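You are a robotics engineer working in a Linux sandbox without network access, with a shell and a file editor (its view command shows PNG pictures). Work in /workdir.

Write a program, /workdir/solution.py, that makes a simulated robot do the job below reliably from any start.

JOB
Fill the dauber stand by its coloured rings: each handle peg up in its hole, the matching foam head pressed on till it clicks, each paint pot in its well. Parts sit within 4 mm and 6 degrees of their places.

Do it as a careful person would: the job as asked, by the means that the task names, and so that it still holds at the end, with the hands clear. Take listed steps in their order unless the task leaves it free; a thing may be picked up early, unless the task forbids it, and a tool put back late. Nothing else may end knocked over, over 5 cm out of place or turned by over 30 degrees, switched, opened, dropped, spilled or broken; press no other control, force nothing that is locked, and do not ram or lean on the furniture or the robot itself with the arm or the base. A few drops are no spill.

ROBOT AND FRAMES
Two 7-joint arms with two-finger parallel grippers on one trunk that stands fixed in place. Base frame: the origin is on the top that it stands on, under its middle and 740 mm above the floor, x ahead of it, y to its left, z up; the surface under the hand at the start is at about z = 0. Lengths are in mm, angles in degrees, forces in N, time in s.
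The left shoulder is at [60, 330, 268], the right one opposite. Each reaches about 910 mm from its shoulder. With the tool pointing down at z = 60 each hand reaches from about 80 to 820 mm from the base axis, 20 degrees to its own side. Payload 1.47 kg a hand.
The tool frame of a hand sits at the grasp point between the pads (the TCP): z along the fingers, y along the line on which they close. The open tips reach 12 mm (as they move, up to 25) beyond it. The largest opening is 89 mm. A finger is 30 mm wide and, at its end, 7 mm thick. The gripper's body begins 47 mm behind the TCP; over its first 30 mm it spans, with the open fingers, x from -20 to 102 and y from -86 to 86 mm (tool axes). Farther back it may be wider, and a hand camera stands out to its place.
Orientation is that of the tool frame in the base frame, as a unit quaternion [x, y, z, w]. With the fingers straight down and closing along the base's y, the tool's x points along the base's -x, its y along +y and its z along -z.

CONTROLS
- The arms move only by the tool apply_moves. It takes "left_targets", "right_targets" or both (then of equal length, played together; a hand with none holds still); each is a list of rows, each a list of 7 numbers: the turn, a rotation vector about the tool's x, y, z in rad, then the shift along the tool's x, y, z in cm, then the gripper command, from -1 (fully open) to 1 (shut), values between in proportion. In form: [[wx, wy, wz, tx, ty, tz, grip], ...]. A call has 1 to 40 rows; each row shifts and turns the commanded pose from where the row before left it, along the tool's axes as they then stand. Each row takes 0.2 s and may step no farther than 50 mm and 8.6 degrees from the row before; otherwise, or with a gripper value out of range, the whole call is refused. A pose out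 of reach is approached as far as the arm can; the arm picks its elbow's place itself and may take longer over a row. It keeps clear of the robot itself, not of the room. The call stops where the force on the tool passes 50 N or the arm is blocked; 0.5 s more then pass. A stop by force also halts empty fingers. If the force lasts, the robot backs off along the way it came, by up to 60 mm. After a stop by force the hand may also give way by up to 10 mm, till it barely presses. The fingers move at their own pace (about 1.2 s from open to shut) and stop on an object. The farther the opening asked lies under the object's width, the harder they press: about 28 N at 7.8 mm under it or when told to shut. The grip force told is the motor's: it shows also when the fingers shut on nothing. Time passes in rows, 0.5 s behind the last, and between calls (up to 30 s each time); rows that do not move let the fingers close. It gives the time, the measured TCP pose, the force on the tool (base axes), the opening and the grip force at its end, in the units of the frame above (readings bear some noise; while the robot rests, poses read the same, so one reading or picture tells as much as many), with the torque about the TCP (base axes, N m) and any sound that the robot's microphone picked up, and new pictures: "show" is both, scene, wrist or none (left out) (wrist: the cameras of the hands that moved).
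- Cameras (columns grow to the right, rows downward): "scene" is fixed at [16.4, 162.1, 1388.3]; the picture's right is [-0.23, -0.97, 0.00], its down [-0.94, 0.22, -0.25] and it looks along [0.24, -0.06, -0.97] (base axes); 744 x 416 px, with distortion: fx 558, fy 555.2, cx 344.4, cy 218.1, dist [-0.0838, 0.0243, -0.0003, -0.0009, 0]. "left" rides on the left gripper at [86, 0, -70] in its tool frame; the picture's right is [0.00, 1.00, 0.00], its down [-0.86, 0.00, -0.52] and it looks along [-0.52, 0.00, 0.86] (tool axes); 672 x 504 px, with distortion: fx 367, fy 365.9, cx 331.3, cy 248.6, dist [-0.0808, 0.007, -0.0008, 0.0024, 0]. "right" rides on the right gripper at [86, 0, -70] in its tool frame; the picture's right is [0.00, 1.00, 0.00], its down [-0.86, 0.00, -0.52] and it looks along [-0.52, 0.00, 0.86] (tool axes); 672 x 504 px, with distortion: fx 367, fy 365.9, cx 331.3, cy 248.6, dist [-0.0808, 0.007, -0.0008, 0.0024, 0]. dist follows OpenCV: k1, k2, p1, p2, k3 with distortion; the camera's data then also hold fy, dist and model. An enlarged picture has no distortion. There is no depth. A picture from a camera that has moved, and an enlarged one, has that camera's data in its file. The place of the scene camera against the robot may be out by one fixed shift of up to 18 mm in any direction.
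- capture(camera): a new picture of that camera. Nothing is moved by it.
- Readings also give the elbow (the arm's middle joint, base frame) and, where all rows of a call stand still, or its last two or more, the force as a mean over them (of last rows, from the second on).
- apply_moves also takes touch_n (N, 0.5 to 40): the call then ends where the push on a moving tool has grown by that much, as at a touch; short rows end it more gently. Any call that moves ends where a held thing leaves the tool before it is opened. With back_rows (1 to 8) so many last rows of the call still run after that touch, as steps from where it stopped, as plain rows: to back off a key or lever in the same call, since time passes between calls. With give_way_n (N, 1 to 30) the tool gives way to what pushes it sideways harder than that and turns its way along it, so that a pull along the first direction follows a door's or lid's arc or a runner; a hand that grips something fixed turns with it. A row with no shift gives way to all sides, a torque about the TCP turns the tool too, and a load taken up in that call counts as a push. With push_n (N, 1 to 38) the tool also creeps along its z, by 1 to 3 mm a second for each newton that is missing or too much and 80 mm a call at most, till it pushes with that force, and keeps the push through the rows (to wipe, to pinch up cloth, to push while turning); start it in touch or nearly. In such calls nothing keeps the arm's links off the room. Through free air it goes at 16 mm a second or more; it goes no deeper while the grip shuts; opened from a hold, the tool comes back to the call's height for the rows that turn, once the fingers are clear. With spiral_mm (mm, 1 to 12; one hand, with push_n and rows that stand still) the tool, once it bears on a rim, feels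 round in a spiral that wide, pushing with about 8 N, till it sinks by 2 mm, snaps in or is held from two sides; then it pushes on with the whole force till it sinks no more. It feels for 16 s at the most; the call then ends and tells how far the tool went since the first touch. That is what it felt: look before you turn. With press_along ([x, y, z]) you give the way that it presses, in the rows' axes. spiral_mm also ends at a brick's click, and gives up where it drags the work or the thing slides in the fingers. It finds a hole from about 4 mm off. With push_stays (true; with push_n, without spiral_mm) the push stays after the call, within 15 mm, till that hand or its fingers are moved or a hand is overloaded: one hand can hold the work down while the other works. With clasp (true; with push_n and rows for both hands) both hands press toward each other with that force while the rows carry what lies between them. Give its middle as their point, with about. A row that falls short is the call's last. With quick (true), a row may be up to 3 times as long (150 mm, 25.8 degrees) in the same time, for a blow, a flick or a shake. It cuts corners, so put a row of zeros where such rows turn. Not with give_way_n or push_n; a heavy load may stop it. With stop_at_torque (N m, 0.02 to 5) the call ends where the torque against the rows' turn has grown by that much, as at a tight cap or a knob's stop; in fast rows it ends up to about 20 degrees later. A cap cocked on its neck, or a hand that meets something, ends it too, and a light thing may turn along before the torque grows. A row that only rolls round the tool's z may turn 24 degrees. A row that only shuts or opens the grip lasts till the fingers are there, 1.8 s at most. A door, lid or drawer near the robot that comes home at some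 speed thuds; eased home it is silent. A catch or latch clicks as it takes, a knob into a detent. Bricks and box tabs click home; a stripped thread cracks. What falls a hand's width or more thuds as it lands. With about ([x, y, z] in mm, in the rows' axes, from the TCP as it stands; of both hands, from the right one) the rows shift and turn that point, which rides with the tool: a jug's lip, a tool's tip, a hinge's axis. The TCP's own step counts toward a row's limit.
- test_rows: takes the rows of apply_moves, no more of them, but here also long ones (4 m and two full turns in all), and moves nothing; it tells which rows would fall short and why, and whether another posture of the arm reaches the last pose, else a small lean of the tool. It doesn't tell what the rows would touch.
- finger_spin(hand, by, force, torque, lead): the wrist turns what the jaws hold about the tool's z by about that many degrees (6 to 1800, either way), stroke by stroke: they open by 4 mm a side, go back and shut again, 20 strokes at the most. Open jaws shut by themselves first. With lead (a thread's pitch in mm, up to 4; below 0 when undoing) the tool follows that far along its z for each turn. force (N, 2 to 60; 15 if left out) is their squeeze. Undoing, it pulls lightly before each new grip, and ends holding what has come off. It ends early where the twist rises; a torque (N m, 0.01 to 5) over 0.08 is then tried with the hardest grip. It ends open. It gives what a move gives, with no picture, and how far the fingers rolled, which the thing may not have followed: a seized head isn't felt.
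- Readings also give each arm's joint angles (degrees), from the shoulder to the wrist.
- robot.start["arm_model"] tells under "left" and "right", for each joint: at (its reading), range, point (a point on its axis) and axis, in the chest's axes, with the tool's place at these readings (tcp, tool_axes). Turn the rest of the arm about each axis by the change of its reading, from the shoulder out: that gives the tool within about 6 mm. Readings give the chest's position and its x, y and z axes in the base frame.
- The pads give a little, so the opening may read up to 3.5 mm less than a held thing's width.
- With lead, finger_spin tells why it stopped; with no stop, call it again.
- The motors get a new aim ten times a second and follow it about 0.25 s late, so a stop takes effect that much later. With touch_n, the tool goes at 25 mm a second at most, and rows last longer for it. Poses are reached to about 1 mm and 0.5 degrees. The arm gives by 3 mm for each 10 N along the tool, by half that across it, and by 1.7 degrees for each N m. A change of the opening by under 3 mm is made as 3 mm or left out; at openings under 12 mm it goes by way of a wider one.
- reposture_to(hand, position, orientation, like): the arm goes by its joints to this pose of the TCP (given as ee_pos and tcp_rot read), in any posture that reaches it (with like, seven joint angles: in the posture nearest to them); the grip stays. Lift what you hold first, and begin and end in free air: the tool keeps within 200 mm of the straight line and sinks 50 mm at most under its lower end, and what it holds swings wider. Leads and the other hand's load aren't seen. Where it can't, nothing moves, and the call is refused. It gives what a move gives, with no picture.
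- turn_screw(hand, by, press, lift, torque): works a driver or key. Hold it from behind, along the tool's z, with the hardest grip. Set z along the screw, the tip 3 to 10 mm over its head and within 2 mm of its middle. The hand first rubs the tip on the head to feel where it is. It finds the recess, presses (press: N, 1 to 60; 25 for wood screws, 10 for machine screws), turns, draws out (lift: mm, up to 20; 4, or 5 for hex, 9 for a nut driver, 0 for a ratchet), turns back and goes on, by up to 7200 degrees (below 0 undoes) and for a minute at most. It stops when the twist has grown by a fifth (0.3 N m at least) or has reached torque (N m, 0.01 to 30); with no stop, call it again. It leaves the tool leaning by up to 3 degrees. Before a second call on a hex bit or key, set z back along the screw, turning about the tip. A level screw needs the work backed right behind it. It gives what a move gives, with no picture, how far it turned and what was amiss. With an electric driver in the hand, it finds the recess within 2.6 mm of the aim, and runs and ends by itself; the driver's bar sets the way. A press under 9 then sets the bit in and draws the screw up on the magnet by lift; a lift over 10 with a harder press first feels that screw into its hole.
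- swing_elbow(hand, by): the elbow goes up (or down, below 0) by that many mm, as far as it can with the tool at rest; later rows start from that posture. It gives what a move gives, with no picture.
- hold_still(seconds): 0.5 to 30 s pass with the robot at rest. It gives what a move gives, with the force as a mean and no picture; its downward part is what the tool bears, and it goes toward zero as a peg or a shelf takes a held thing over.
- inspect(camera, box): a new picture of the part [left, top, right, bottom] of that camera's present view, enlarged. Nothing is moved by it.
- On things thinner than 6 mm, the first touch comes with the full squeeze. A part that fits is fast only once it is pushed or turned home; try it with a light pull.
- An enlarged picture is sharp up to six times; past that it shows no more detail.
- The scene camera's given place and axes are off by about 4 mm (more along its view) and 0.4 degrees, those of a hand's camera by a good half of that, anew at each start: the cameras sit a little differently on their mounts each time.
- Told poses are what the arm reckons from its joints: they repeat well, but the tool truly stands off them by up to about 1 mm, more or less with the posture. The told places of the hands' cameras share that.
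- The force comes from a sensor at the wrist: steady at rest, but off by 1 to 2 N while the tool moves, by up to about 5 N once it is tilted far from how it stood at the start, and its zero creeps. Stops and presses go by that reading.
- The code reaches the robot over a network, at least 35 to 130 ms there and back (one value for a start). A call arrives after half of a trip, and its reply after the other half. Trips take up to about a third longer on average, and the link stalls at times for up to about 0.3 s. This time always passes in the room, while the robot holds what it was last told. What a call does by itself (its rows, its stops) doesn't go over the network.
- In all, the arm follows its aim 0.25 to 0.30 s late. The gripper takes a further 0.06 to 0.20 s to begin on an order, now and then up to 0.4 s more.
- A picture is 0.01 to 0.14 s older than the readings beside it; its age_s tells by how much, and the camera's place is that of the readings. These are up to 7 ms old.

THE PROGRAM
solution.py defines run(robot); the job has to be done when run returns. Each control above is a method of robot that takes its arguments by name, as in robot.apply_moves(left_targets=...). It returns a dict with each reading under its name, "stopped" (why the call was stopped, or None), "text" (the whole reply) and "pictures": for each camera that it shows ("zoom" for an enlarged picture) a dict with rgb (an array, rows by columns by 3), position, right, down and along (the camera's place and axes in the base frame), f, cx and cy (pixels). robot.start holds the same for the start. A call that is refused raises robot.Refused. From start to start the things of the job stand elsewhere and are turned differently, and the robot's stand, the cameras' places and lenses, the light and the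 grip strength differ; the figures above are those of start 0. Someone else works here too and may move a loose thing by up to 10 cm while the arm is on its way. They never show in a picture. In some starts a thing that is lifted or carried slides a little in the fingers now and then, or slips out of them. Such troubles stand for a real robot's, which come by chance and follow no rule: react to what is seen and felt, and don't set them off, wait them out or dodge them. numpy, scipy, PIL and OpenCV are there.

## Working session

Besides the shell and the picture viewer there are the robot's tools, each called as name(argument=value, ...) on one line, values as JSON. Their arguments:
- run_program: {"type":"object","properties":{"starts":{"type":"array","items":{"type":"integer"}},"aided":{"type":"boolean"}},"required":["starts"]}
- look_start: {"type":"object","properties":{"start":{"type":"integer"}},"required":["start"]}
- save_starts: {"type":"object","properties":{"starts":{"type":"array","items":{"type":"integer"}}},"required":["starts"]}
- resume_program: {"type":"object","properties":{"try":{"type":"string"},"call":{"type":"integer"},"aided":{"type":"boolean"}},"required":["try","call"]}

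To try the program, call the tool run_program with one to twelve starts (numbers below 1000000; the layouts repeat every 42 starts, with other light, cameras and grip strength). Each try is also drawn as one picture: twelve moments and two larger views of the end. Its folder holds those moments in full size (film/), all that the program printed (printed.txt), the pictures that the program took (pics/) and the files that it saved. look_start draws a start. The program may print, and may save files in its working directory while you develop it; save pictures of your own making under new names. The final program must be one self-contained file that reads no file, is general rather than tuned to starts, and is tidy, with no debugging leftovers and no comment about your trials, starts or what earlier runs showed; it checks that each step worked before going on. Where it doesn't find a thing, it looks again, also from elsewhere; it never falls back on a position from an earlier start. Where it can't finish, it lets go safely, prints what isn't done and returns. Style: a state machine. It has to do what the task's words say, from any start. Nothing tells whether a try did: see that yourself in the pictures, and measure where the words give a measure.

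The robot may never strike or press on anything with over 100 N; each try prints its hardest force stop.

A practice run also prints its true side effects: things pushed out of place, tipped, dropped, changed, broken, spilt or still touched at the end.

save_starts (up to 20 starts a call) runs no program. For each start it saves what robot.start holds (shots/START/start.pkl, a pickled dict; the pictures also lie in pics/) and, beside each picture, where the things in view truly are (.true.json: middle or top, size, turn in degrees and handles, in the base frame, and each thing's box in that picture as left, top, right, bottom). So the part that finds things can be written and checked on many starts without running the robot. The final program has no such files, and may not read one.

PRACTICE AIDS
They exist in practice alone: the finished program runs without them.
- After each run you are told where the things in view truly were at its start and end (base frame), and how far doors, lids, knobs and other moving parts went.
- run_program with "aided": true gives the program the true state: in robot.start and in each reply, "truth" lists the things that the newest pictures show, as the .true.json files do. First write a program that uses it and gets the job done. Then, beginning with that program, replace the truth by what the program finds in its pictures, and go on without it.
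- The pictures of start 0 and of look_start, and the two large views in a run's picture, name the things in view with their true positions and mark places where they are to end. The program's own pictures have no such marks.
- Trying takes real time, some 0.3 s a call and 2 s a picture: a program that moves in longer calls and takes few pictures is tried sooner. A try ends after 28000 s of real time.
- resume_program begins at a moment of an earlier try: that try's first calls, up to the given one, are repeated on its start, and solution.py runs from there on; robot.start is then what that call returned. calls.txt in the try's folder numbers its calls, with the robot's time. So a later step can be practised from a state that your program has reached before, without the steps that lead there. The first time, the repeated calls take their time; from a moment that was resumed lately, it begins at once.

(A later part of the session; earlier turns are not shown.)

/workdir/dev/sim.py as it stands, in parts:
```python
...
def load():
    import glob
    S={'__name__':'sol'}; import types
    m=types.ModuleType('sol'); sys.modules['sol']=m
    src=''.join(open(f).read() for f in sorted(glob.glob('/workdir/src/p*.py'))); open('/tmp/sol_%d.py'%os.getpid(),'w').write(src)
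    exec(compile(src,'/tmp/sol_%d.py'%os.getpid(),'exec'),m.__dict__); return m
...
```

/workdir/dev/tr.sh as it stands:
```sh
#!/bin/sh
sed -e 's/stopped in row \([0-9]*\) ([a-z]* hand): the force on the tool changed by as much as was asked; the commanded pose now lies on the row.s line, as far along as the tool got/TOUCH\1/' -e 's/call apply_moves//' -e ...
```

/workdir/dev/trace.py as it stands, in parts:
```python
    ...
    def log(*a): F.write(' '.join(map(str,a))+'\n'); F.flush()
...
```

run_program(starts=[43,48,52,55,57,59,61,64,69,72,76,81], aided=true)

```text
start 43: the simulator could not run this start; take another

start 48: the simulator could not run this start; take another

start 52: the program ran to its end; ended at 679 s after 332 calls; force stops 0; side effects: none; picture: runs/016_start52/film.png
truly, at the start (base frame, mm): white dauber handle middle [337.0, 198.0, 57.0], turned -90.0 degrees; white paint pot middle [337.0, -390.0, 32.0], turned -90.0 degrees; pink dauber handle middle [255.0, 198.0, 57.0], turned -90.0 degrees; pink paint pot middle [441.0, 180.0, 32.0], turned 116.0 degrees; purple dauber handle middle [337.0, 274.0, 57.0], turned -90.0 degrees; purple paint pot middle [471.0, -145.0, 32.0], turned 96.0 degrees; red dauber handle middle [255.0, 350.0, 57.0], turned -90.0 degrees; red paint pot middle [374.0, 366.0, 32.0], turned 48.0 degrees; green dauber handle middle [255.0, 274.0, 57.0], turned -90.0 degrees; green paint pot middle [489.0, -244.0, 32.0], turned -95.0 degrees; white foam head middle [233.0, -386.0, 30.0], turned -137.0 degrees; pink foam head middle [393.0, -307.0, 30.0], turned -26.0 degrees; purple foam head middle [274.0, -300.0, 30.0], turned -120.0 degrees; red foam head middle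 [131.0, -213.0, 21.0], turned 126.0 degrees; green foam head middle [395.0, -228.0, 30.0], turned -61.0 degrees; dauber stand middle [318.0, -20.0, 29.0], turned -90.0 degrees
truly, at the end (base frame, mm): white dauber handle middle [347.0, 108.0, 65.0], turned -105.0 degrees; white paint pot middle [292.0, 109.0, 38.0], turned 0.0 degrees; pink dauber handle middle [347.0, 44.0, 65.0], turned -164.0 degrees; pink paint pot middle [292.0, 44.0, 38.0], turned 41.0 degrees; purple dauber handle middle [347.0, -20.0, 65.0], turned -118.0 degrees; purple paint pot middle [292.0, -20.0, 38.0], turned 7.0 degrees; red dauber handle middle [347.0, -84.0, 65.0], turned 136.0 degrees; red paint pot middle [292.0, -84.0, 38.0], turned -42.0 degrees; green dauber handle middle [347.0, -148.0, 65.0], turned 119.0 degrees; green paint pot middle [292.0, -148.0, 38.0], turned -50.0 degrees; white foam head middle [347.0, 108.0, 124.0], turned -167.0 degrees; pink foam head middle [347.0, 44.0, 124.0], turned -10.0 degrees; purple foam head middle [347.0, -20.0, 125.0], turned -45.0 degrees; red foam head middle [131.0, -214.0, 21.0], turned 124.0 degrees; green foam head middle [347.0, -148.0, 124.0], turned -45.0 degrees; lilac t-shirt middle [165.0, -736.0, 32.0], its own corners (two of the hem, then the upper outer ends) [[119.0, -733.0, 2.0], [165.0, -750.0, 1.0], [214.0, -814.0, 1.0], [155.0, -629.0, 4.0]], the middle of its top edge [216.0, -710.0, 2.0], 21% lying open
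approach: no hand can get at the red head
approach: no hand can get at the red head
approach: no hand can get at the red head
approach: no hand can get at the red head
approach: no hand can get at the red head
approach: no hand can get at the red head
approach: no hand can get at the red head
approach: no hand can get at the red head
Not done: red head

start 55: the program ran to its end; ended at 1034 s after 548 calls; force stops 0; side effects: none; picture: runs/016_start55/film.png
truly, at the start (base frame, mm): white dauber handle middle [337.0, 148.0, 57.0], turned -90.0 degrees; white paint pot middle [362.0, -523.0, 17.0], turned -178.0 degrees; pink dauber handle middle [255.0, 148.0, 57.0], turned -90.0 degrees; pink paint pot middle [495.0, 133.0, 32.0], turned -111.0 degrees; purple dauber handle middle [337.0, 224.0, 57.0], turned -90.0 degrees; purple paint pot middle [409.0, -233.0, 32.0], turned 61.0 degrees; red dauber handle middle [255.0, 300.0, 57.0], turned -90.0 degrees; red paint pot middle [389.0, 287.0, 32.0], turned 38.0 degrees; green dauber handle middle [255.0, 224.0, 57.0], turned -90.0 degrees; green paint pot middle [472.0, -316.0, 32.0], turned 26.0 degrees; white foam head middle [242.0, -474.0, 30.0], turned -160.0 degrees; pink foam head middle [347.0, -405.0, 30.0], turned 12.0 degrees; purple foam head middle [209.0, -347.0, 30.0], turned 172.0 degrees; red foam head middle [255.0, -288.0, 30.0], turned -90.0 degrees; green foam head middle [337.0, -288.0, 30.0], turned -90.0 degrees; dauber stand middle [318.0, -70.0, 29.0], turned -90.0 degrees
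truly, at the end (base frame, mm): white dauber handle middle [347.0, 58.0, 65.0], turned -105.0 degrees; white paint pot middle [292.0, 58.0, 38.0], turned 9.0 degrees; pink dauber handle middle [347.0, -6.0, 65.0], turned -75.0 degrees; pink paint pot middle [292.0, -6.0, 38.0], turned -155.0 degrees; purple dauber handle middle [475.0, -176.0, 17.0], turned -14.0 degrees; purple paint pot middle [292.0, -70.0, 38.0], turned -150.0 degrees; red dauber handle middle [347.0, -134.0, 65.0], turned -74.0 degrees; red paint pot middle [293.0, -134.0, 38.0], turned -22.0 degrees; green dauber handle middle [347.0, -198.0, 65.0], turned 135.0 degrees; green paint pot middle [292.0, -198.0, 38.0], turned 117.0 degrees; white foam head middle [347.0, 58.0, 124.0], turned -25.0 degrees; pink foam head middle [347.0, -6.0, 124.0], turned 57.0 degrees; purple foam head middle [512.0, -31.0, 29.0], turned -14.0 degrees; red foam head middle [347.0, -134.0, 124.0], turned -45.0 degrees; green foam head middle [347.0, -198.0, 124.0], turned -90.0 degrees; lilac t-shirt middle [165.0, -786.0, 32.0], its own corners (two of the hem, then the upper outer ends) [[119.0, -783.0, 2.0], [164.0, -800.0, 1.0], [214.0, -864.0, 1.0], [155.0, -679.0, 4.0]], the middle of its top edge [216.0, -760.0, 2.0], 21% lying open
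insert: the purple head did not go home; it stopped -13 mm above its place
insert: the purple head did not go home; it stopped -13 mm above its place
insert: the purple head did not go home; it stopped -13 mm above its place
set_down: something is under the purple head
set_down: something is under the purple head
set_down: something is under the purple head
the purple head is not where it was seen
set_down: something is under the purple head
set_down: something is under the purple head
set_down: something is under the purple head
set_down: something is under the purple head
set_down: something is under the purple head
set_down: something is under the purple head
the purple handle is no longer in its place
approach: no hand can get at the purple handle
approach: no hand can get at the purple handle
approach: no hand can get at the purple handle
approach: no hand can get at the purple handle
approach: no hand can get at the purple handle
approach: no hand can get at the purple handle
approach: no hand can get at the purple handle
approach: no hand can get at the purple handle
Not done: purple handle, purple head

start 57: the program ran to its end; ended at 678 s after 359 calls; force stops 0; side effects: none; picture: runs/016_start57/film.png
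truly, at the start (base frame, mm): white dauber handle middle [337.0, 398.0, 57.0], turned -90.0 degrees; white paint pot middle [337.0, -190.0, 32.0], turned -90.0 degrees; pink dauber handle middle [255.0, 398.0, 57.0], turned -90.0 degrees; pink paint pot middle [494.0, 320.0, 32.0], turned -74.0 degrees; purple dauber handle middle [337.0, 474.0, 57.0], turned -90.0 degrees; purple paint pot middle [415.0, -2.0, 32.0], turned 15.0 degrees; red dauber handle middle [255.0, 550.0, 57.0], turned -90.0 degrees; red paint pot middle [392.0, 525.0, 32.0], turned -163.0 degrees; green dauber handle middle [255.0, 474.0, 57.0], turned -90.0 degrees; green paint pot middle [413.0, -148.0, 32.0], turned 168.0 degrees; white foam head middle [137.0, -195.0, 21.0], turned 44.0 degrees; pink foam head middle [337.0, -114.0, 30.0], turned -90.0 degrees; purple foam head middle [120.0, 11.0, 21.0], turned -170.0 degrees; red foam head middle [216.0, -45.0, 30.0], turned -95.0 degrees; green foam head middle [349.0, -23.0, 30.0], turned 166.0 degrees; dauber stand middle [318.0, 180.0, 29.0], turned -90.0 degrees
truly, at the end (base frame, mm): white paint pot middle [292.0, 308.0, 38.0], turned -15.0 degrees; pink dauber handle middle [347.0, 244.0, 65.0], turned -90.0 degrees; pink paint pot middle [292.0, 244.0, 38.0], turned -134.0 degrees; purple dauber handle middle [347.0, 180.0, 65.0], turned -90.0 degrees; purple paint pot middle [292.0, 180.0, 38.0], turned 150.0 degrees; red dauber handle middle [347.0, 116.0, 65.0], turned 165.0 degrees; red paint pot middle [292.0, 116.0, 38.0], turned -74.0 degrees; green paint pot middle [292.0, 52.0, 38.0], turned -132.0 degrees; white foam head middle [347.0, 308.0, 124.0], turned 88.0 degrees; pink foam head middle [347.0, 244.0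, 124.0], turned 0.0 degrees; purple foam head middle [347.0, 180.0, 124.0], turned -125.0 degrees; red foam head middle [347.0, 116.0, 124.0], turned -80.0 degrees; green foam head middle [347.0, 52.0, 124.0], turned 166.0 degrees; lilac t-shirt middle [165.0, -536.0, 32.0], its own corners (two of the hem, then the upper outer ends) [[119.0, -533.0, 2.0], [164.0, -550.0, 1.0], [214.0, -614.0, 1.0], [155.0, -429.0, 4.0]], the middle of its top edge [216.0, -510.0, 2.0], 21% lying open; printing block middle [50.0, -720.0, 14.0], turned 98.0 degrees
The stand is filled.

start 59: the simulator could not run this start; take another

start 61: the simulator could not run this start; take another

start 64: the simulator could not run this start; take another

start 69: the simulator could not run this start; take another

start 72: the program ran to its end; ended at 1523 s after 783 calls; force stops 0; side effects: none; picture: runs/016_start72/film.png
truly, at the start (base frame, mm): white dauber handle middle [337.0, 148.0, 57.0], turned -90.0 degrees; white paint pot middle [337.0, -440.0, 32.0], turned -90.0 degrees; pink dauber handle middle [255.0, 148.0, 57.0], turned -90.0 degrees; pink paint pot middle [476.0, 47.0, 32.0], turned -162.0 degrees; purple dauber handle middle [337.0, 224.0, 57.0], turned -90.0 degrees; purple paint pot middle [419.0, -288.0, 32.0], turned -90.0 degrees; red dauber handle middle [255.0, 300.0, 57.0], turned -90.0 degrees; red paint pot middle [364.0, 293.0, 32.0], turned 153.0 degrees; green dauber handle middle [255.0, 224.0, 57.0], turned -90.0 degrees; green paint pot middle [473.0, -310.0, 32.0], turned 132.0 degrees; white foam head middle [230.0, -420.0, 30.0], turned 176.0 degrees; pink foam head middle [337.0, -364.0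, 30.0], turned -90.0 degrees; purple foam head middle [263.0, -318.0, 30.0], turned 99.0 degrees; red foam head middle [164.0, -185.0, 20.0], turned 96.0 degrees; green foam head middle [337.0, -288.0, 30.0], turned -90.0 degrees; dauber stand middle [318.0, -70.0, 29.0], turned -90.0 degrees
truly, at the end (base frame, mm): white dauber handle middle [347.0, 58.0, 65.0], turned -105.0 degrees; white paint pot middle [292.0, 58.0, 38.0], turned 75.0 degrees; pink dauber handle middle [347.0, -6.0, 65.0], turned -76.0 degrees; pink paint pot middle [292.0, -5.0, 38.0], turned -132.0 degrees; purple dauber handle middle [347.0, -70.0, 65.0], turned -106.0 degrees; purple paint pot middle [292.0, -69.0, 38.0], turned 75.0 degrees; red dauber handle middle [347.0, -133.0, 65.0], turned -75.0 degrees; red paint pot middle [364.0, 293.0, 32.0], turned 153.0 degrees; green dauber handle middle [347.0, -198.0, 65.0], turned 120.0 degrees; green paint pot middle [293.0, -198.0, 38.0], turned -119.0 degrees; white foam head middle [347.0, 58.0, 124.0], turned -18.0 degrees; pink foam head middle [347.0, -6.0, 124.0], turned -45.0 degrees; purple foam head middle [347.0, -70.0, 124.0], turned 99.0 degrees; red foam head middle [347.0, -133.0, 124.0], turned -54.0 degrees; green foam head middle [347.0, -198.0, 124.0], turned -75.0 degrees; lilac t-shirt middle [165.0, -786.0, 32.0], its own corners (two of the hem, then the upper outer ends) [[119.0, -783.0, 2.0], [165.0, -800.0, 1.0], [214.0, -864.0, 1.0], [155.0, -679.0, 4.0]], the middle of its top edge [216.0, -760.0, 2.0], 21% lying open
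the green pot is not where it was seen
the red pot is not where it was seen
a view is left out: no way for the left hand
a view is left out: no way for the left hand
search: the red pot is nowhere to be seen
a view is left out: no way for the left hand
a view is left out: no way for the left hand
search: the red pot is nowhere to be seen
a view is left out: no way for the left hand
a view is left out: no way for the left hand
search: the red pot is nowhere to be seen
a view is left out: no way for the left hand
a view is left out: no way for the left hand
search: the red pot is nowhere to be seen
a view is left out: no way for the left hand
a view is left out: no way for the left hand
search: the red pot is nowhere to be seen
a view is left out: no way for the left hand
a view is left out: no way for the left hand
search: the red pot is nowhere to be seen
a view is left out: no way for the left hand
a view is left out: no way for the left hand
search: the red pot is nowhere to be seen
a view is left out: no way for the left hand
a view is left out: no way for the left hand
search: the red pot is nowhere to be seen
Not done: red pot

start 76: the program ran to its end; ended at 896 s after 590 calls; force stops 0; side effects: none; picture: runs/016_start76/film.png
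truly, at the start (base frame, mm): white dauber handle middle [337.0, 198.0, 57.0], turned -90.0 degrees; white paint pot middle [337.0, -390.0, 32.0], turned -90.0 degrees; pink dauber handle middle [255.0, 198.0, 57.0], turned -90.0 degrees; pink paint pot middle [502.0, 137.0, 32.0], turned -17.0 degrees; purple dauber handle middle [337.0, 274.0, 57.0], turned -90.0 degrees; purple paint pot middle [406.0, -200.0, 32.0], turned 114.0 degrees; red dauber handle middle [255.0, 350.0, 57.0], turned -90.0 degrees; red paint pot middle [385.0, 300.0, 32.0], turned -76.0 degrees; green dauber handle middle [255.0, 274.0, 57.0], turned -90.0 degrees; green paint pot middle [437.0, -291.0, 32.0], turned 87.0 degrees; white foam head middle [171.0, -424.0, 20.0], turned 98.0 degrees; pink foam head middle [329.0, -331.0, 30.0], turned 96.0 degrees; purple foam head middle [34.0, -192.0, 21.0], turned 108.0 degrees; red foam head middle [173.0, -166.0, 21.0], turned -117.0 degrees; green foam head middle [337.0, -238.0, 30.0], turned -90.0 degrees; dauber stand middle [318.0, -20.0, 29.0], turned -90.0 degrees
truly, at the end (base frame, mm): white dauber handle middle [347.0, 108.0, 65.0], turned -120.0 degrees; white paint pot middle [337.0, -390.0, 32.0], turned -90.0 degrees; pink dauber handle middle [347.0, 44.0, 65.0], turned -75.0 degrees; pink paint pot middle [292.0, 45.0, 38.0], turned -77.0 degrees; purple dauber handle middle [347.0, -20.0, 65.0], turned -180.0 degrees; purple paint pot middle [292.0, -20.0, 38.0], turned -66.0 degrees; red dauber handle middle [347.0, -84.0, 65.0], turned 135.0 degrees; red paint pot middle [292.0, -84.0, 38.0], turned -136.0 degrees; green dauber handle middle [347.0, -148.0, 65.0], turned 135.0 degrees; green paint pot middle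 [292.0, -148.0, 38.0], turned -168.0 degrees; white foam head middle [347.0, 108.0, 124.0], turned -16.0 degrees; pink foam head middle [347.0, 44.0, 124.0], turned -174.0 degrees; purple foam head middle [347.0, -20.0, 124.0], turned -117.0 degrees; red foam head middle [347.0, -84.0, 124.0], turned -72.0 degrees; green foam head middle [347.0, -148.0, 124.0], turned -90.0 degrees; lilac t-shirt middle [165.0, -736.0, 32.0], its own corners (two of the hem, then the upper outer ends) [[119.0, -733.0, 2.0], [164.0, -750.0, 1.0], [214.0, -814.0, 1.0], [155.0, -629.0, 4.0]], the middle of its top edge [216.0, -710.0, 2.0], 21% lying open
approach: no way for the left hand
approach: no hand can get at the white pot
approach: no hand can get at the white pot
approach: no hand can get at the white pot
approach: no hand can get at the white pot
approach: no hand can get at the white pot
approach: no hand can get at the white pot
approach: no hand can get at the white pot
approach: no hand can get at the white pot
Not done: white pot

start 81: the program ran to its end; ended at 840 s after 431 calls; force stops 0; side effects: none; picture: runs/016_start81/film.png
truly, at the start (base frame, mm): white dauber handle middle [337.0, 198.0, 57.0], turned -90.0 degrees; white paint pot middle [391.0, -380.0, 32.0], turned 6.0 degrees; pink dauber handle middle [255.0, 198.0, 57.0], turned -90.0 degrees; pink paint pot middle [471.0, 194.0, 32.0], turned -17.0 degrees; purple dauber handle middle [337.0, 274.0, 57.0], turned -90.0 degrees; purple paint pot middle [461.0, -224.0, 32.0], turned 122.0 degrees; red dauber handle middle [255.0, 350.0, 57.0], turned -90.0 degrees; red paint pot middle [402.0, 312.0, 32.0], turned -175.0 degrees; green dauber handle middle [255.0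, 274.0, 57.0], turned -90.0 degrees; green paint pot middle [461.0, -363.0, 32.0], turned -124.0 degrees; white foam head middle [175.0, -375.0, 20.0], turned -70.0 degrees; pink foam head middle [371.0, -307.0, 30.0], turned -173.0 degrees; purple foam head middle [297.0, -314.0, 30.0], turned 41.0 degrees; red foam head middle [137.0, -237.0, 21.0], turned -114.0 degrees; green foam head middle [337.0, -238.0, 30.0], turned -90.0 degrees; dauber stand middle [318.0, -20.0, 29.0], turned -90.0 degrees
truly, at the end (base frame, mm): white dauber handle middle [347.0, 108.0, 65.0], turned -120.0 degrees; white paint pot middle [292.0, 108.0, 38.0], turned -112.0 degrees; pink dauber handle middle [347.0, 44.0, 65.0], turned -165.0 degrees; pink paint pot middle [292.0, 44.0, 38.0], turned -77.0 degrees; purple dauber handle middle [347.0, -20.0, 65.0], turned -164.0 degrees; purple paint pot middle [293.0, -20.0, 38.0], turned -13.0 degrees; red dauber handle middle [347.0, -83.0, 65.0], turned 135.0 degrees; red paint pot middle [292.0, -84.0, 38.0], turned 125.0 degrees; green dauber handle middle [347.0, -148.0, 65.0], turned 134.0 degrees; green paint pot middle [292.0, -148.0, 38.0], turned -64.0 degrees; white foam head middle [347.0, 108.0, 124.0], turned -20.0 degrees; pink foam head middle [347.0, 44.0, 124.0], turned -163.0 degrees; purple foam head middle [347.0, -20.0, 125.0], turned 116.0 degrees; red foam head middle [347.0, -84.0, 124.0], turned -54.0 degrees; green foam head middle [347.0, -148.0, 124.0], turned -75.0 degrees; lilac t-shirt middle [165.0, -736.0, 32.0], its own corners (two of the hem, then the upper outer ends) [[119.0, -733.0, 2.0], [165.0, -750.0, 1.0], [214.0, -814.0, 1.0], [155.0, -629.0, 4.0]], the middle of its top edge [216.0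, -710.0, 2.0], 21% lying open
approach: no way for the right hand
approach: no way for the right hand
grasp: the fingers missed the white pot
grasp: the right arm was stopped on its way: stopped in row 4 (right hand): the held thing left the tool; the commanded pose is now the measured one
The stand is filled.
```

```bash
cd /workdir; ls runs | grep 016; ls runs/016_start43 2>/dev/null; grep -n -i "red head" runs/016_start52/trace.txt | head -20; sed -n 1,60p runs/016_start52/trace.txt | dev/tr.sh | cut -c1-170 | grep -v pic
```

```text
016_start43
016_start48
016_start52
016_start55
016_start57
016_start59
016_start61
016_start64
016_start69
016_start72
016_start76
016_start81
pics
printed.txt
solution.py
trace.txt
28:      seen red head 0.84 v3 [ 130.2 -211.4   22.5] tilt 166.7 ERR [-0.8  1.6  1.5] /167
158:APPROACH red head t 364.7
159:  >> approach: no hand can get at the red head
161:RECOVER red head t 364.7
162:CHOOSE red head t 364.7
199:APPROACH red head t 442.7
200:  >> approach: no hand can get at the red head
202:RECOVER red head t 442.7
203:CHOOSE red head t 442.7
204:APPROACH red head t 442.7
205:  >> approach: no hand can get at the red head
207:RECOVER red head t 442.7
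208:CHOOSE red head t 442.7
209:APPROACH red head t 442.7
210:  >> approach: no hand can get at the red head
212:RECOVER red head t 442.7
213:CHOOSE red head t 442.7
300:APPROACH red head t 648.5
301:  >> approach: no hand can get at the red head
303:RECOVER red head t 648.5
SURVEY t 0.0
 call reposture_to {'hand': 'right'} t 12.6 stopped: None [] z [ 329. -721.4 350.3] w 88.8 F [0.1, 0.3, -0.1]
SWEEP t 20.1
 calibrate True [316.78, -19.55] -0.18 mount [84.672, -0.552, -71.67] [0.215, -0.0553, -0.0158] cast [0.0421, -0.0796] board [380.3, -21.4]
 calibrate True [317.52, -19.59] -0.11 mount [82.429, 0.293, -68.088] [-0.1168, 0.2587, 0.0585] cast [0.0098, -0.0577] board [378.8, -20.8]
 seen white handle 0.75 v3 [335.8 198. 57. ] tilt 0.1 ERR [-1.2 0. -0. ] /0
 seen pink handle 0.72 v3 [253.7 198.3 56.9] tilt 0.1 ERR [-1.3 0.3 -0.1] /0
 seen purple handle 0.68 v3 [336.1 274.1 57. ] tilt 0.1 ERR [-0.9 0.1 -0. ] /0
 seen red handle 0.79 v3 [254.2 350.5 56.9] tilt 0.2 ERR [-0.8 0.5 -0.1] /0
 seen green handle 0.77 v3 [254. 274.4 56.9] tilt 0.1 ERR [-1. 0.4 -0.1] /0
 seen white head 0.70 v3 [ 232.3 -384.6 30.2] tilt 0.1 ERR [-0.7 1.4 0.2] /0
 seen pink head 0.75 v3 [ 392.4 -305.9 30.2] tilt 0.1 ERR [-0.6 1.1 0.2] /0
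 seen purple head 0.82 v3 [ 273.5 -298.8 30.2] tilt 0.1 ERR [-0.5 1.2 0.2] /0
 seen red head 0.84 v3 [ 130.2 -211.4 22.5] tilt 166.7 ERR [-0.8 1.6 1.5] /167
 seen green head 0.89 v3 [ 394.5 -227. 30.1] tilt 0.0 ERR [-0.5 1. 0.1] /0
 seen white pot 0.74 v3 [ 336.2 -389.1 31.4] tilt 0.2 ERR [-0.8 0.9 -0.6] /0
 seen pink pot 0.79 v3 [439.8 179.7 31.5] tilt 0.1 ERR [-1.2 -0.3 -0.5] /0
 seen purple pot 0.78 v3 [ 470.3 -144.2 31.7] tilt 0.2 ERR [-0.7 0.8 -0.3] /0
 seen red pot 0.77 v2 [373.3 366. 31.5] tilt 0.1 ERR [-0.7 -0. -0.5] /0
 seen green pot 0.82 v3 [ 488.6 -243.2 31.3] tilt 0.1 ERR [-0.4 0.8 -0.7] /0
APPROACH pink handle t 81.9
 plan left pitch 12.0 HOME cost 7
 examine True 0.75 handle in socket v3 [254. 198.3 56.9] tilt 0.1 ERR [-1. 0.3 -0.1] /0
 in_hand 0.55 foot [17.4 -0.4 90.9] was [18. -0. 91.4] axis [-11.6 0.1] was [-12.1 0. ] [346.6 43.9 113.5] tilt 0.6 ERR [-1.4 -0.1 0.5] /1
 track_stand True [316.53, -19.23] -0.10
 sink_to [ 0.7 -0.1 0.5] t 147.2
 {'touch_n': 5.0} t 151.0 stopped: TOUCH15 [] z [345.9 43.3 110. ] w 19.7 F [1.4, -0.4, 0.3]
 at_home pink handle 0.52 share 0.67 [345.8 44.8 65. ] tilt 0.4 ERR [-1.2 0.8 -0. ] /0
APPROACH white handle t 155.6
 plan left pitch 0.0 HOME cost 2
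 examine True 0.70 handle in socket v3 [335.9 198.1 57. ] tilt 0.1 ERR [-1.1 0.1 -0. ] /0
```

```bash
cd /workdir; f=runs/016_start55/trace.txt; grep -n "purple h" $f | head -40 | cut -c1-200; n=$(grep -n "^APPROACH purple handle" $f | head -1 | cut -d: -f1); sed -n "$n,+24p" $f | dev/tr.sh | cut -c1-220
```

```text
22:      seen purple handle 0.62 v2 [337.3 224.2  57. ] tilt 0.1 ERR [ 0.3  0.2 -0. ] /0
27:      seen purple head 0.83 v3 [ 209.3 -346.9   30. ] tilt 0.0 ERR [0.3 0.1 0. ] /0
71:APPROACH purple handle t 177.4
75:GRASP purple handle t 181.1
76:CARRY purple handle t 191.4
77:ALIGN purple handle t 198.3
81:INSERT purple handle t 200.4
84:RELEASE purple handle t 208.4
86:    at_home purple handle 0.51 share 0.66 [347.4 -69.1  65. ] tilt 0.3 ERR [ 0.4  0.9 -0. ] /0
87:CHOOSE purple handle t 212.2
158:APPROACH purple head t 354.4
162:GRASP purple head t 360.5
163:CARRY purple head t 371.7
164:ALIGN purple head t 376.8
168:    at_home purple handle 0.58 share 0.68 [346.9 -69.2  65. ] tilt 0.7 ERR [-0.1  0.8 -0. ] /0
169:INSERT purple head t 378.1
171:  >> insert: the purple head did not go home; it stopped -13 mm above its place
173:RECOVER purple head t 387.9
174:CARRY purple head t 387.9
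175:ALIGN purple head t 389.6
179:    at_home purple handle 0.12 share 0.68 [347.1 -71.8  65. ] tilt 3.2 ERR [  0.1  -1.8 -49. ] /1
180:INSERT purple head t 390.9
182:  >> insert: the purple head did not go home; it stopped -13 mm above its place
184:RECOVER purple head t 399.5
185:CARRY purple head t 399.5
186:ALIGN purple head t 401.3
190:    at_home purple handle 0.12 share 0.68 [347.1 -71.4  65. ] tilt 2.9 ERR [  0.1  -1.4 -48. ] /1
191:INSERT purple head t 402.6
196:  >> insert: the purple head did not go home; it stopped -13 mm above its place
198:RECOVER purple head t 435.6
199:CARRY purple head t 435.6
201:ALIGN purple head t 439.0
206:SET_DOWN purple head t 442.7
208:  >> set_down: something is under the purple head
210:RECOVER purple head t 446.1
211:CARRY purple head t 446.1
212:ALIGN purple head t 448.2
215:SET_DOWN purple head t 449.6
217:  >> set_down: something is under the purple head
219:RECOVER purple head t 452.4
APPROACH purple handle t 177.4
 plan left pitch 0.0 HOME cost 2
 pic 21 left [337.2, 224.1, 172.7] w 36.0 yaw -120 lean 0 track 0.7 0.43
 examine True 0.68 handle in socket v2 [337.1 224.3 57. ] tilt 0.2 ERR [ 0.1 0.3 -0. ] /0
 pic 22 left [348.6, -69.5, 157.2] w 19.6 yaw -135 lean -0 track 0.8 0.37
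 in_hand 0.48 foot [-0.8 0.2 92.4] was [-0.3 0. 92.8] axis [ 0.3 -0.4] was [-0. -0.] [348.3 -69.8 112.8] tilt 0.6 ERR [0.3 0.2 0.8] /0
 track_stand True [318.62, -69.47] 0.21
 sink_to [-0.6 0.8 -0.1] t 204.0
 {'touch_n': 5.0} t 208.4 stopped: TOUCH15 [] z [348.1 -69.2 109.5] w 19.6 F [0.1, -0.7, 0.5]
 pic 23 left [348.0, -69.3, 163.4] w 36.0 yaw -135 lean -0 track 0.2 0.16
 at_home purple handle 0.51 share 0.66 [347.4 -69.1 65. ] tilt 0.3 ERR [ 0.4 0.9 -0. ] /0
APPROACH green handle t 212.2
 plan left pitch 12.0 HOME cost 12
 pic 24 left [256.5, 223.5, 172.0] w 36.0 yaw 165 lean 12 track 0.8 0.30
 examine True 0.86 handle in socket v3 [254.9 224.4 56.9] tilt 0.1 ERR [-0.1 0.4 -0.1] /0
 pic 25 left [346.0, -199.6, 158.1] w 19.6 yaw 30 lean 12 track 0.9 0.25
```

```bash
cd /workdir; f=runs/016_start55/trace.txt; sed -n 140,215p $f | dev/tr.sh | cut -c1-240; for s in 43 48 59 61 64 69; do echo == $s; tail -3 runs/016_start$s/trace.txt | cut -c1-200; tail -3 runs/016_start$s/printed.txt; done
```

```text
APPROACH red head t 320.8
 plan right pitch 18.0 HOME cost 14
 pic 33 right [279.0, -282.0, 109.7] w 55.6 yaw -165 lean 18 track 0.5 0.22
 examine True 0.77 head v3 [ 255. -288. 30.] tilt 0.2 ERR [ 0. 0. -0.] /0
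 pic 34 right [348.9, -130.3, 174.3] w 40.4 yaw -120 lean 19 track 1.1 0.27
 in_hand 0.79 foot [ 7.7 -0.2 34.5] was [ 7.9 0. 34.6] axis [-17.5 0.4] was [-18.2 -0. ] [ 347.1 -133.2 160.4] tilt 1.1 ERR [ 0.1 -0.2 -0.6] /0
 track_stand True [318.25, -69.84] 0.10
 at_home red handle 0.65 share 0.67 [ 347. -133.5 65. ] tilt 0.5 ERR [ 0. 0.5 -0. ] /0
 sink_to [ 0.5 -0.2 -0.2] t 347.9
 {'touch_n': 16.0} t 350.6 stopped: TOUCH10 ['heard: snap'] z [ 349.9 -129.4 137. ] w 40.4 F [-0.4, 0.3, 2.2]
 pic 35 right [349.0, -130.5, 190.8] w 55.6 yaw -120 lean 18 track 1.4 0.47
 at_home red head 0.88 share 1.00 [ 347.1 -134.2 123.9] tilt 0.1 ERR [ 0.1 -0.2 -0.1] /1
APPROACH purple head t 354.4
 plan right pitch 24.0 HOME cost 19
 pic 36 right [241.9, -346.8, 106.8] w 55.6 yaw 180 lean 24 track 0.1 0.16
 examine True 0.77 head v3 [ 209.1 -346.8 29.9] tilt 0.1 ERR [ 0.1 0.2 -0.1] /0
 pic 37 right [346.0, -64.8, 174.1] w 34.0 yaw -90 lean 24 track 1.5 0.40
 in_hand 0.07 foot [ 8.1 0.2 29.5] was [10. 0. 33.8] axis [-23.2 -0.1] was [-23.3 -0. ] [346.3 -69.4 165.1] tilt 0.3 ERR [ 0.3 -0.4 -11.9] /2
 track_stand True [318.21, -69.56] 0.05
 at_home purple handle 0.58 share 0.68 [346.9 -69.2 65. ] tilt 0.7 ERR [-0.1 0.8 -0. ] /0
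 sink_to [ 0.5 0.2 -0.4] t 383.4
 >> insert: the purple head did not go home; it stopped -13 mm above its place
 !! SETBACK
RECOVER purple head t 387.9
 pic 38 right [347.2, -64.4, 173.8] w 39.6 yaw -90 lean 24 track 1.1 0.35
 in_hand 0.03 foot [ 7.6 0.2 28.5] was [10. 0. 33.8] axis [-23.2 -0.1] was [-23.3 -0. ] [347.3 -69.1 165.9] tilt 0.3 ERR [ 0.3 -1.1 -11.1] /2
 track_stand True [318.23, -69.92] 0.06
 at_home purple handle 0.12 share 0.68 [347.1 -71.8 65. ] tilt 3.2 ERR [ 0.1 -1.8 -49. ] /1
 sink_to [-0.1 0.4 0.1] t 394.9
 >> insert: the purple head did not go home; it stopped -13 mm above its place
 !! SETBACK
RECOVER purple head t 399.5
 pic 39 right [346.9, -64.3, 173.0] w 39.6 yaw -90 lean 24 track 0.3 0.49
 in_hand 0.03 foot [ 7.6 0.4 28.5] was [10. 0. 33.8] axis [-23.2 -0.3] was [-23.3 -0. ] [347.2 -69. 165.2] tilt 0.7 ERR [ 0.2 -1. -10.8] /3
 track_stand True [318.34, -69.8] 0.06
 at_home purple handle 0.12 share 0.68 [347.1 -71.4 65. ] tilt 2.9 ERR [ 0.1 -1.4 -48. ] /1
 sink_to [-0.1 0.1 -0.4] t 406.5
 sink_to [-0.5 0.5 -0.4] t 414.4
 sink_to [-0.1 0.2 -0.2] t 423.0
 sink_to [-0.6 0.1 0.1] t 430.9
 >> insert: the purple head did not go home; it stopped -13 mm above its place
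 !! SETBACK
RECOVER purple head t 435.6
 {} t 439.0 stopped: None ['heard: snap'] z [ 486.6 -126.6 83.6] w 42.0 F [1.2, -3.6, 9.3]
 pic 40 right [486.9, -126.1, 83.3] w 42.0 yaw -75 lean 24 track 5.2 0.44
 in_hand 0.00 foot [10.5 0.1 34.9] was [10. 0. 33.8] axis [-23.2 -0.1] was [-23.3 -0. ] [ 488.1 -130.5 68.3] tilt 0.2 ERR [ 0.1 -2.5 -35.7] /23
 pic 41 right [485.6, -125.9, 80.6] w 41.6 yaw -75 lean 24 track 2.3 0.18
 in_hand 0.01 foot [10. -0.1 33.8] was [10. 0. 33.8] axis [-23.3 0.1] was [-23.3 -0. ] [ 486.8 -130.3 66.9] tilt 0.1 ERR [ -0.2 -1.3 -36.1] /25
SET_DOWN purple head t 442.7
 {'touch_n': 4.0} t 444.7 stopped: TOUCH4 [] z [ 485.2 -128.3 75.1] w 40.8 F [-0.9, -1.8, 2.3]
 >> set_down: something is under the purple head
 !! SETBACK
RECOVER purple head t 446.1
 pic 42 right [484.1, -124.6, 79.1] w 40.8 yaw -75 lean 24 track 0.7 0.22
 in_hand 0.01 foot [ 9.5 -0. 32.9] was [10. 0. 33.8] axis [-23.3 0. ] was [-23.3 -0. ] [ 485.3 -129.1 66.5] tilt 0.3 ERR [ -0.7 -3.1 -40.5] /26
SET_DOWN purple head t 449.6
== 43
    calibrate True [318.18, 180.27] -0.03 mount [86.846, -1.602, -72.86] [-0.0154, 0.212, 0.1276] cast [0.0642, -0.0964] board [380.0, 179.7]
    pic 12 right tcp [417.2, -120.6, 223.9] w 88.7 yaw 180 lean -9 track 1.6 0.37
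    pic 13 right tcp [368.0, -84.4, 222.9] w 88.7 yaw -70 lean -9 track 0.6 0.25
== 48
    pic 12 right tcp [418.2, -317.9, 224.5] w 88.8 yaw -180 lean -9 track 0.6 0.33
    pic 13 right tcp [363.9, -285.0, 224.8] w 88.8 yaw -70 lean -9 track 0.9 0.21
    pic 14 right tcp [117.9, -138.6, 224.9] w 88.8 yaw -180 lean -9 track 1.4 0.31
== 59
    pic 11 right tcp [419.9, -420.3, 229.5] w 88.8 yaw -180 lean -9 track 1.7 0.42
    pic 12 right tcp [367.4, -384.3, 228.3] w 88.8 yaw -70 lean -9 track 0.5 0.46
    pic 13 right tcp [118.9, -140.7, 228.8] w 88.8 yaw -180 lean -9 track 0.4 0.26
a view is left out: no way for the left hand
== 61
    pic 8 left tcp [163.5, 141.2, 210.7] w 88.8 yaw 180 lean 4 track 0.4 0.19
    pic 9 right tcp [347.2, -20.5, 227.7] w 88.8 yaw 180 lean -11 track 1.0 0.45
    pic 10 right tcp [327.3, 7.1, 227.0] w 88.8 yaw -110 lean -11 track 1.1 0.06
== 64
    pic 6 left tcp [424.2, 273.0, 229.3] w 88.8 yaw 180 lean -9 track 1.4 0.33
    pic 7 left tcp [365.3, 239.1, 228.0] w 88.8 yaw 70 lean -9 track 0.6 0.28
    pic 8 left tcp [164.9, 137.4, 215.5] w 88.8 yaw 180 lean 4 track 1.5 0.33
== 69
    pic 11 right tcp [418.3, -419.0, 227.5] w 88.7 yaw -180 lean -9 track 1.7 0.38
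    pic 12 right tcp [364.8, -385.5, 228.5] w 88.7 yaw -70 lean -9 track 0.2 0.28
    pic 13 right tcp [117.3, -138.5, 228.6] w 88.7 yaw -180 lean -9 track 0.5 0.31
a view is left out: no way for the left hand
```

```bash
cd /workdir; head -5 runs/016_start55/calls.txt | cut -c1-200; python - <<'EOF'
import pickle
L=pickle.load(open('runs/016_start55/log.pkl','rb'))
print(type(L),len(L)); 
e=L[150] if isinstance(L,list) else None
print(str(e)[:1500] if e is not None else L.keys())
EOF
grep -n " 3[5-9][0-9]\.[0-9]" runs/016_start55/calls.txt | head -40 | cut -c1-200
```

```text
1 0.3 s test_rows
2 5.8 s apply_moves
3 6.7 s apply_moves
4 9.5 s test_rows
5 10.3 s apply_moves
183:183 350.6 s apply_moves
184:184 352.0 s apply_moves
185:185 353.4 s apply_moves
186:186 354.4 s apply_moves
187:187 355.9 s test_rows
188:188 358.7 s apply_moves
189:189 359.5 s test_rows
190:190 360.5 s apply_moves
191:191 364.9 s apply_moves
192:192 368.5 s apply_moves
193:193 370.1 s apply_moves
194:194 371.7 s apply_moves
195:195 372.8 s test_rows
196:196 376.8 s apply_moves
197:197 377.0 s test_rows
198:198 378.1 s apply_moves
199:199 380.8 s apply_moves
200:200 381.8 s apply_moves
201:201 383.4 s apply_moves
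202:202 386.2 s apply_moves
203:203 387.9 s apply_moves
204:204 388.4 s test_rows
205:205 389.6 s apply_moves
206:206 389.9 s test_rows
207:207 390.9 s apply_moves
208:208 392.8 s apply_moves
209:209 393.8 s apply_moves
210:210 394.9 s apply_moves
211:211 397.9 s apply_moves
212:212 399.5 s apply_movesTraceback (most recent call last):
  File "<stdin>", line 2, in <module>
FileNotFoundError: [Errno 2] No such file or directory: 'runs/016_start55/log.pkl'
```

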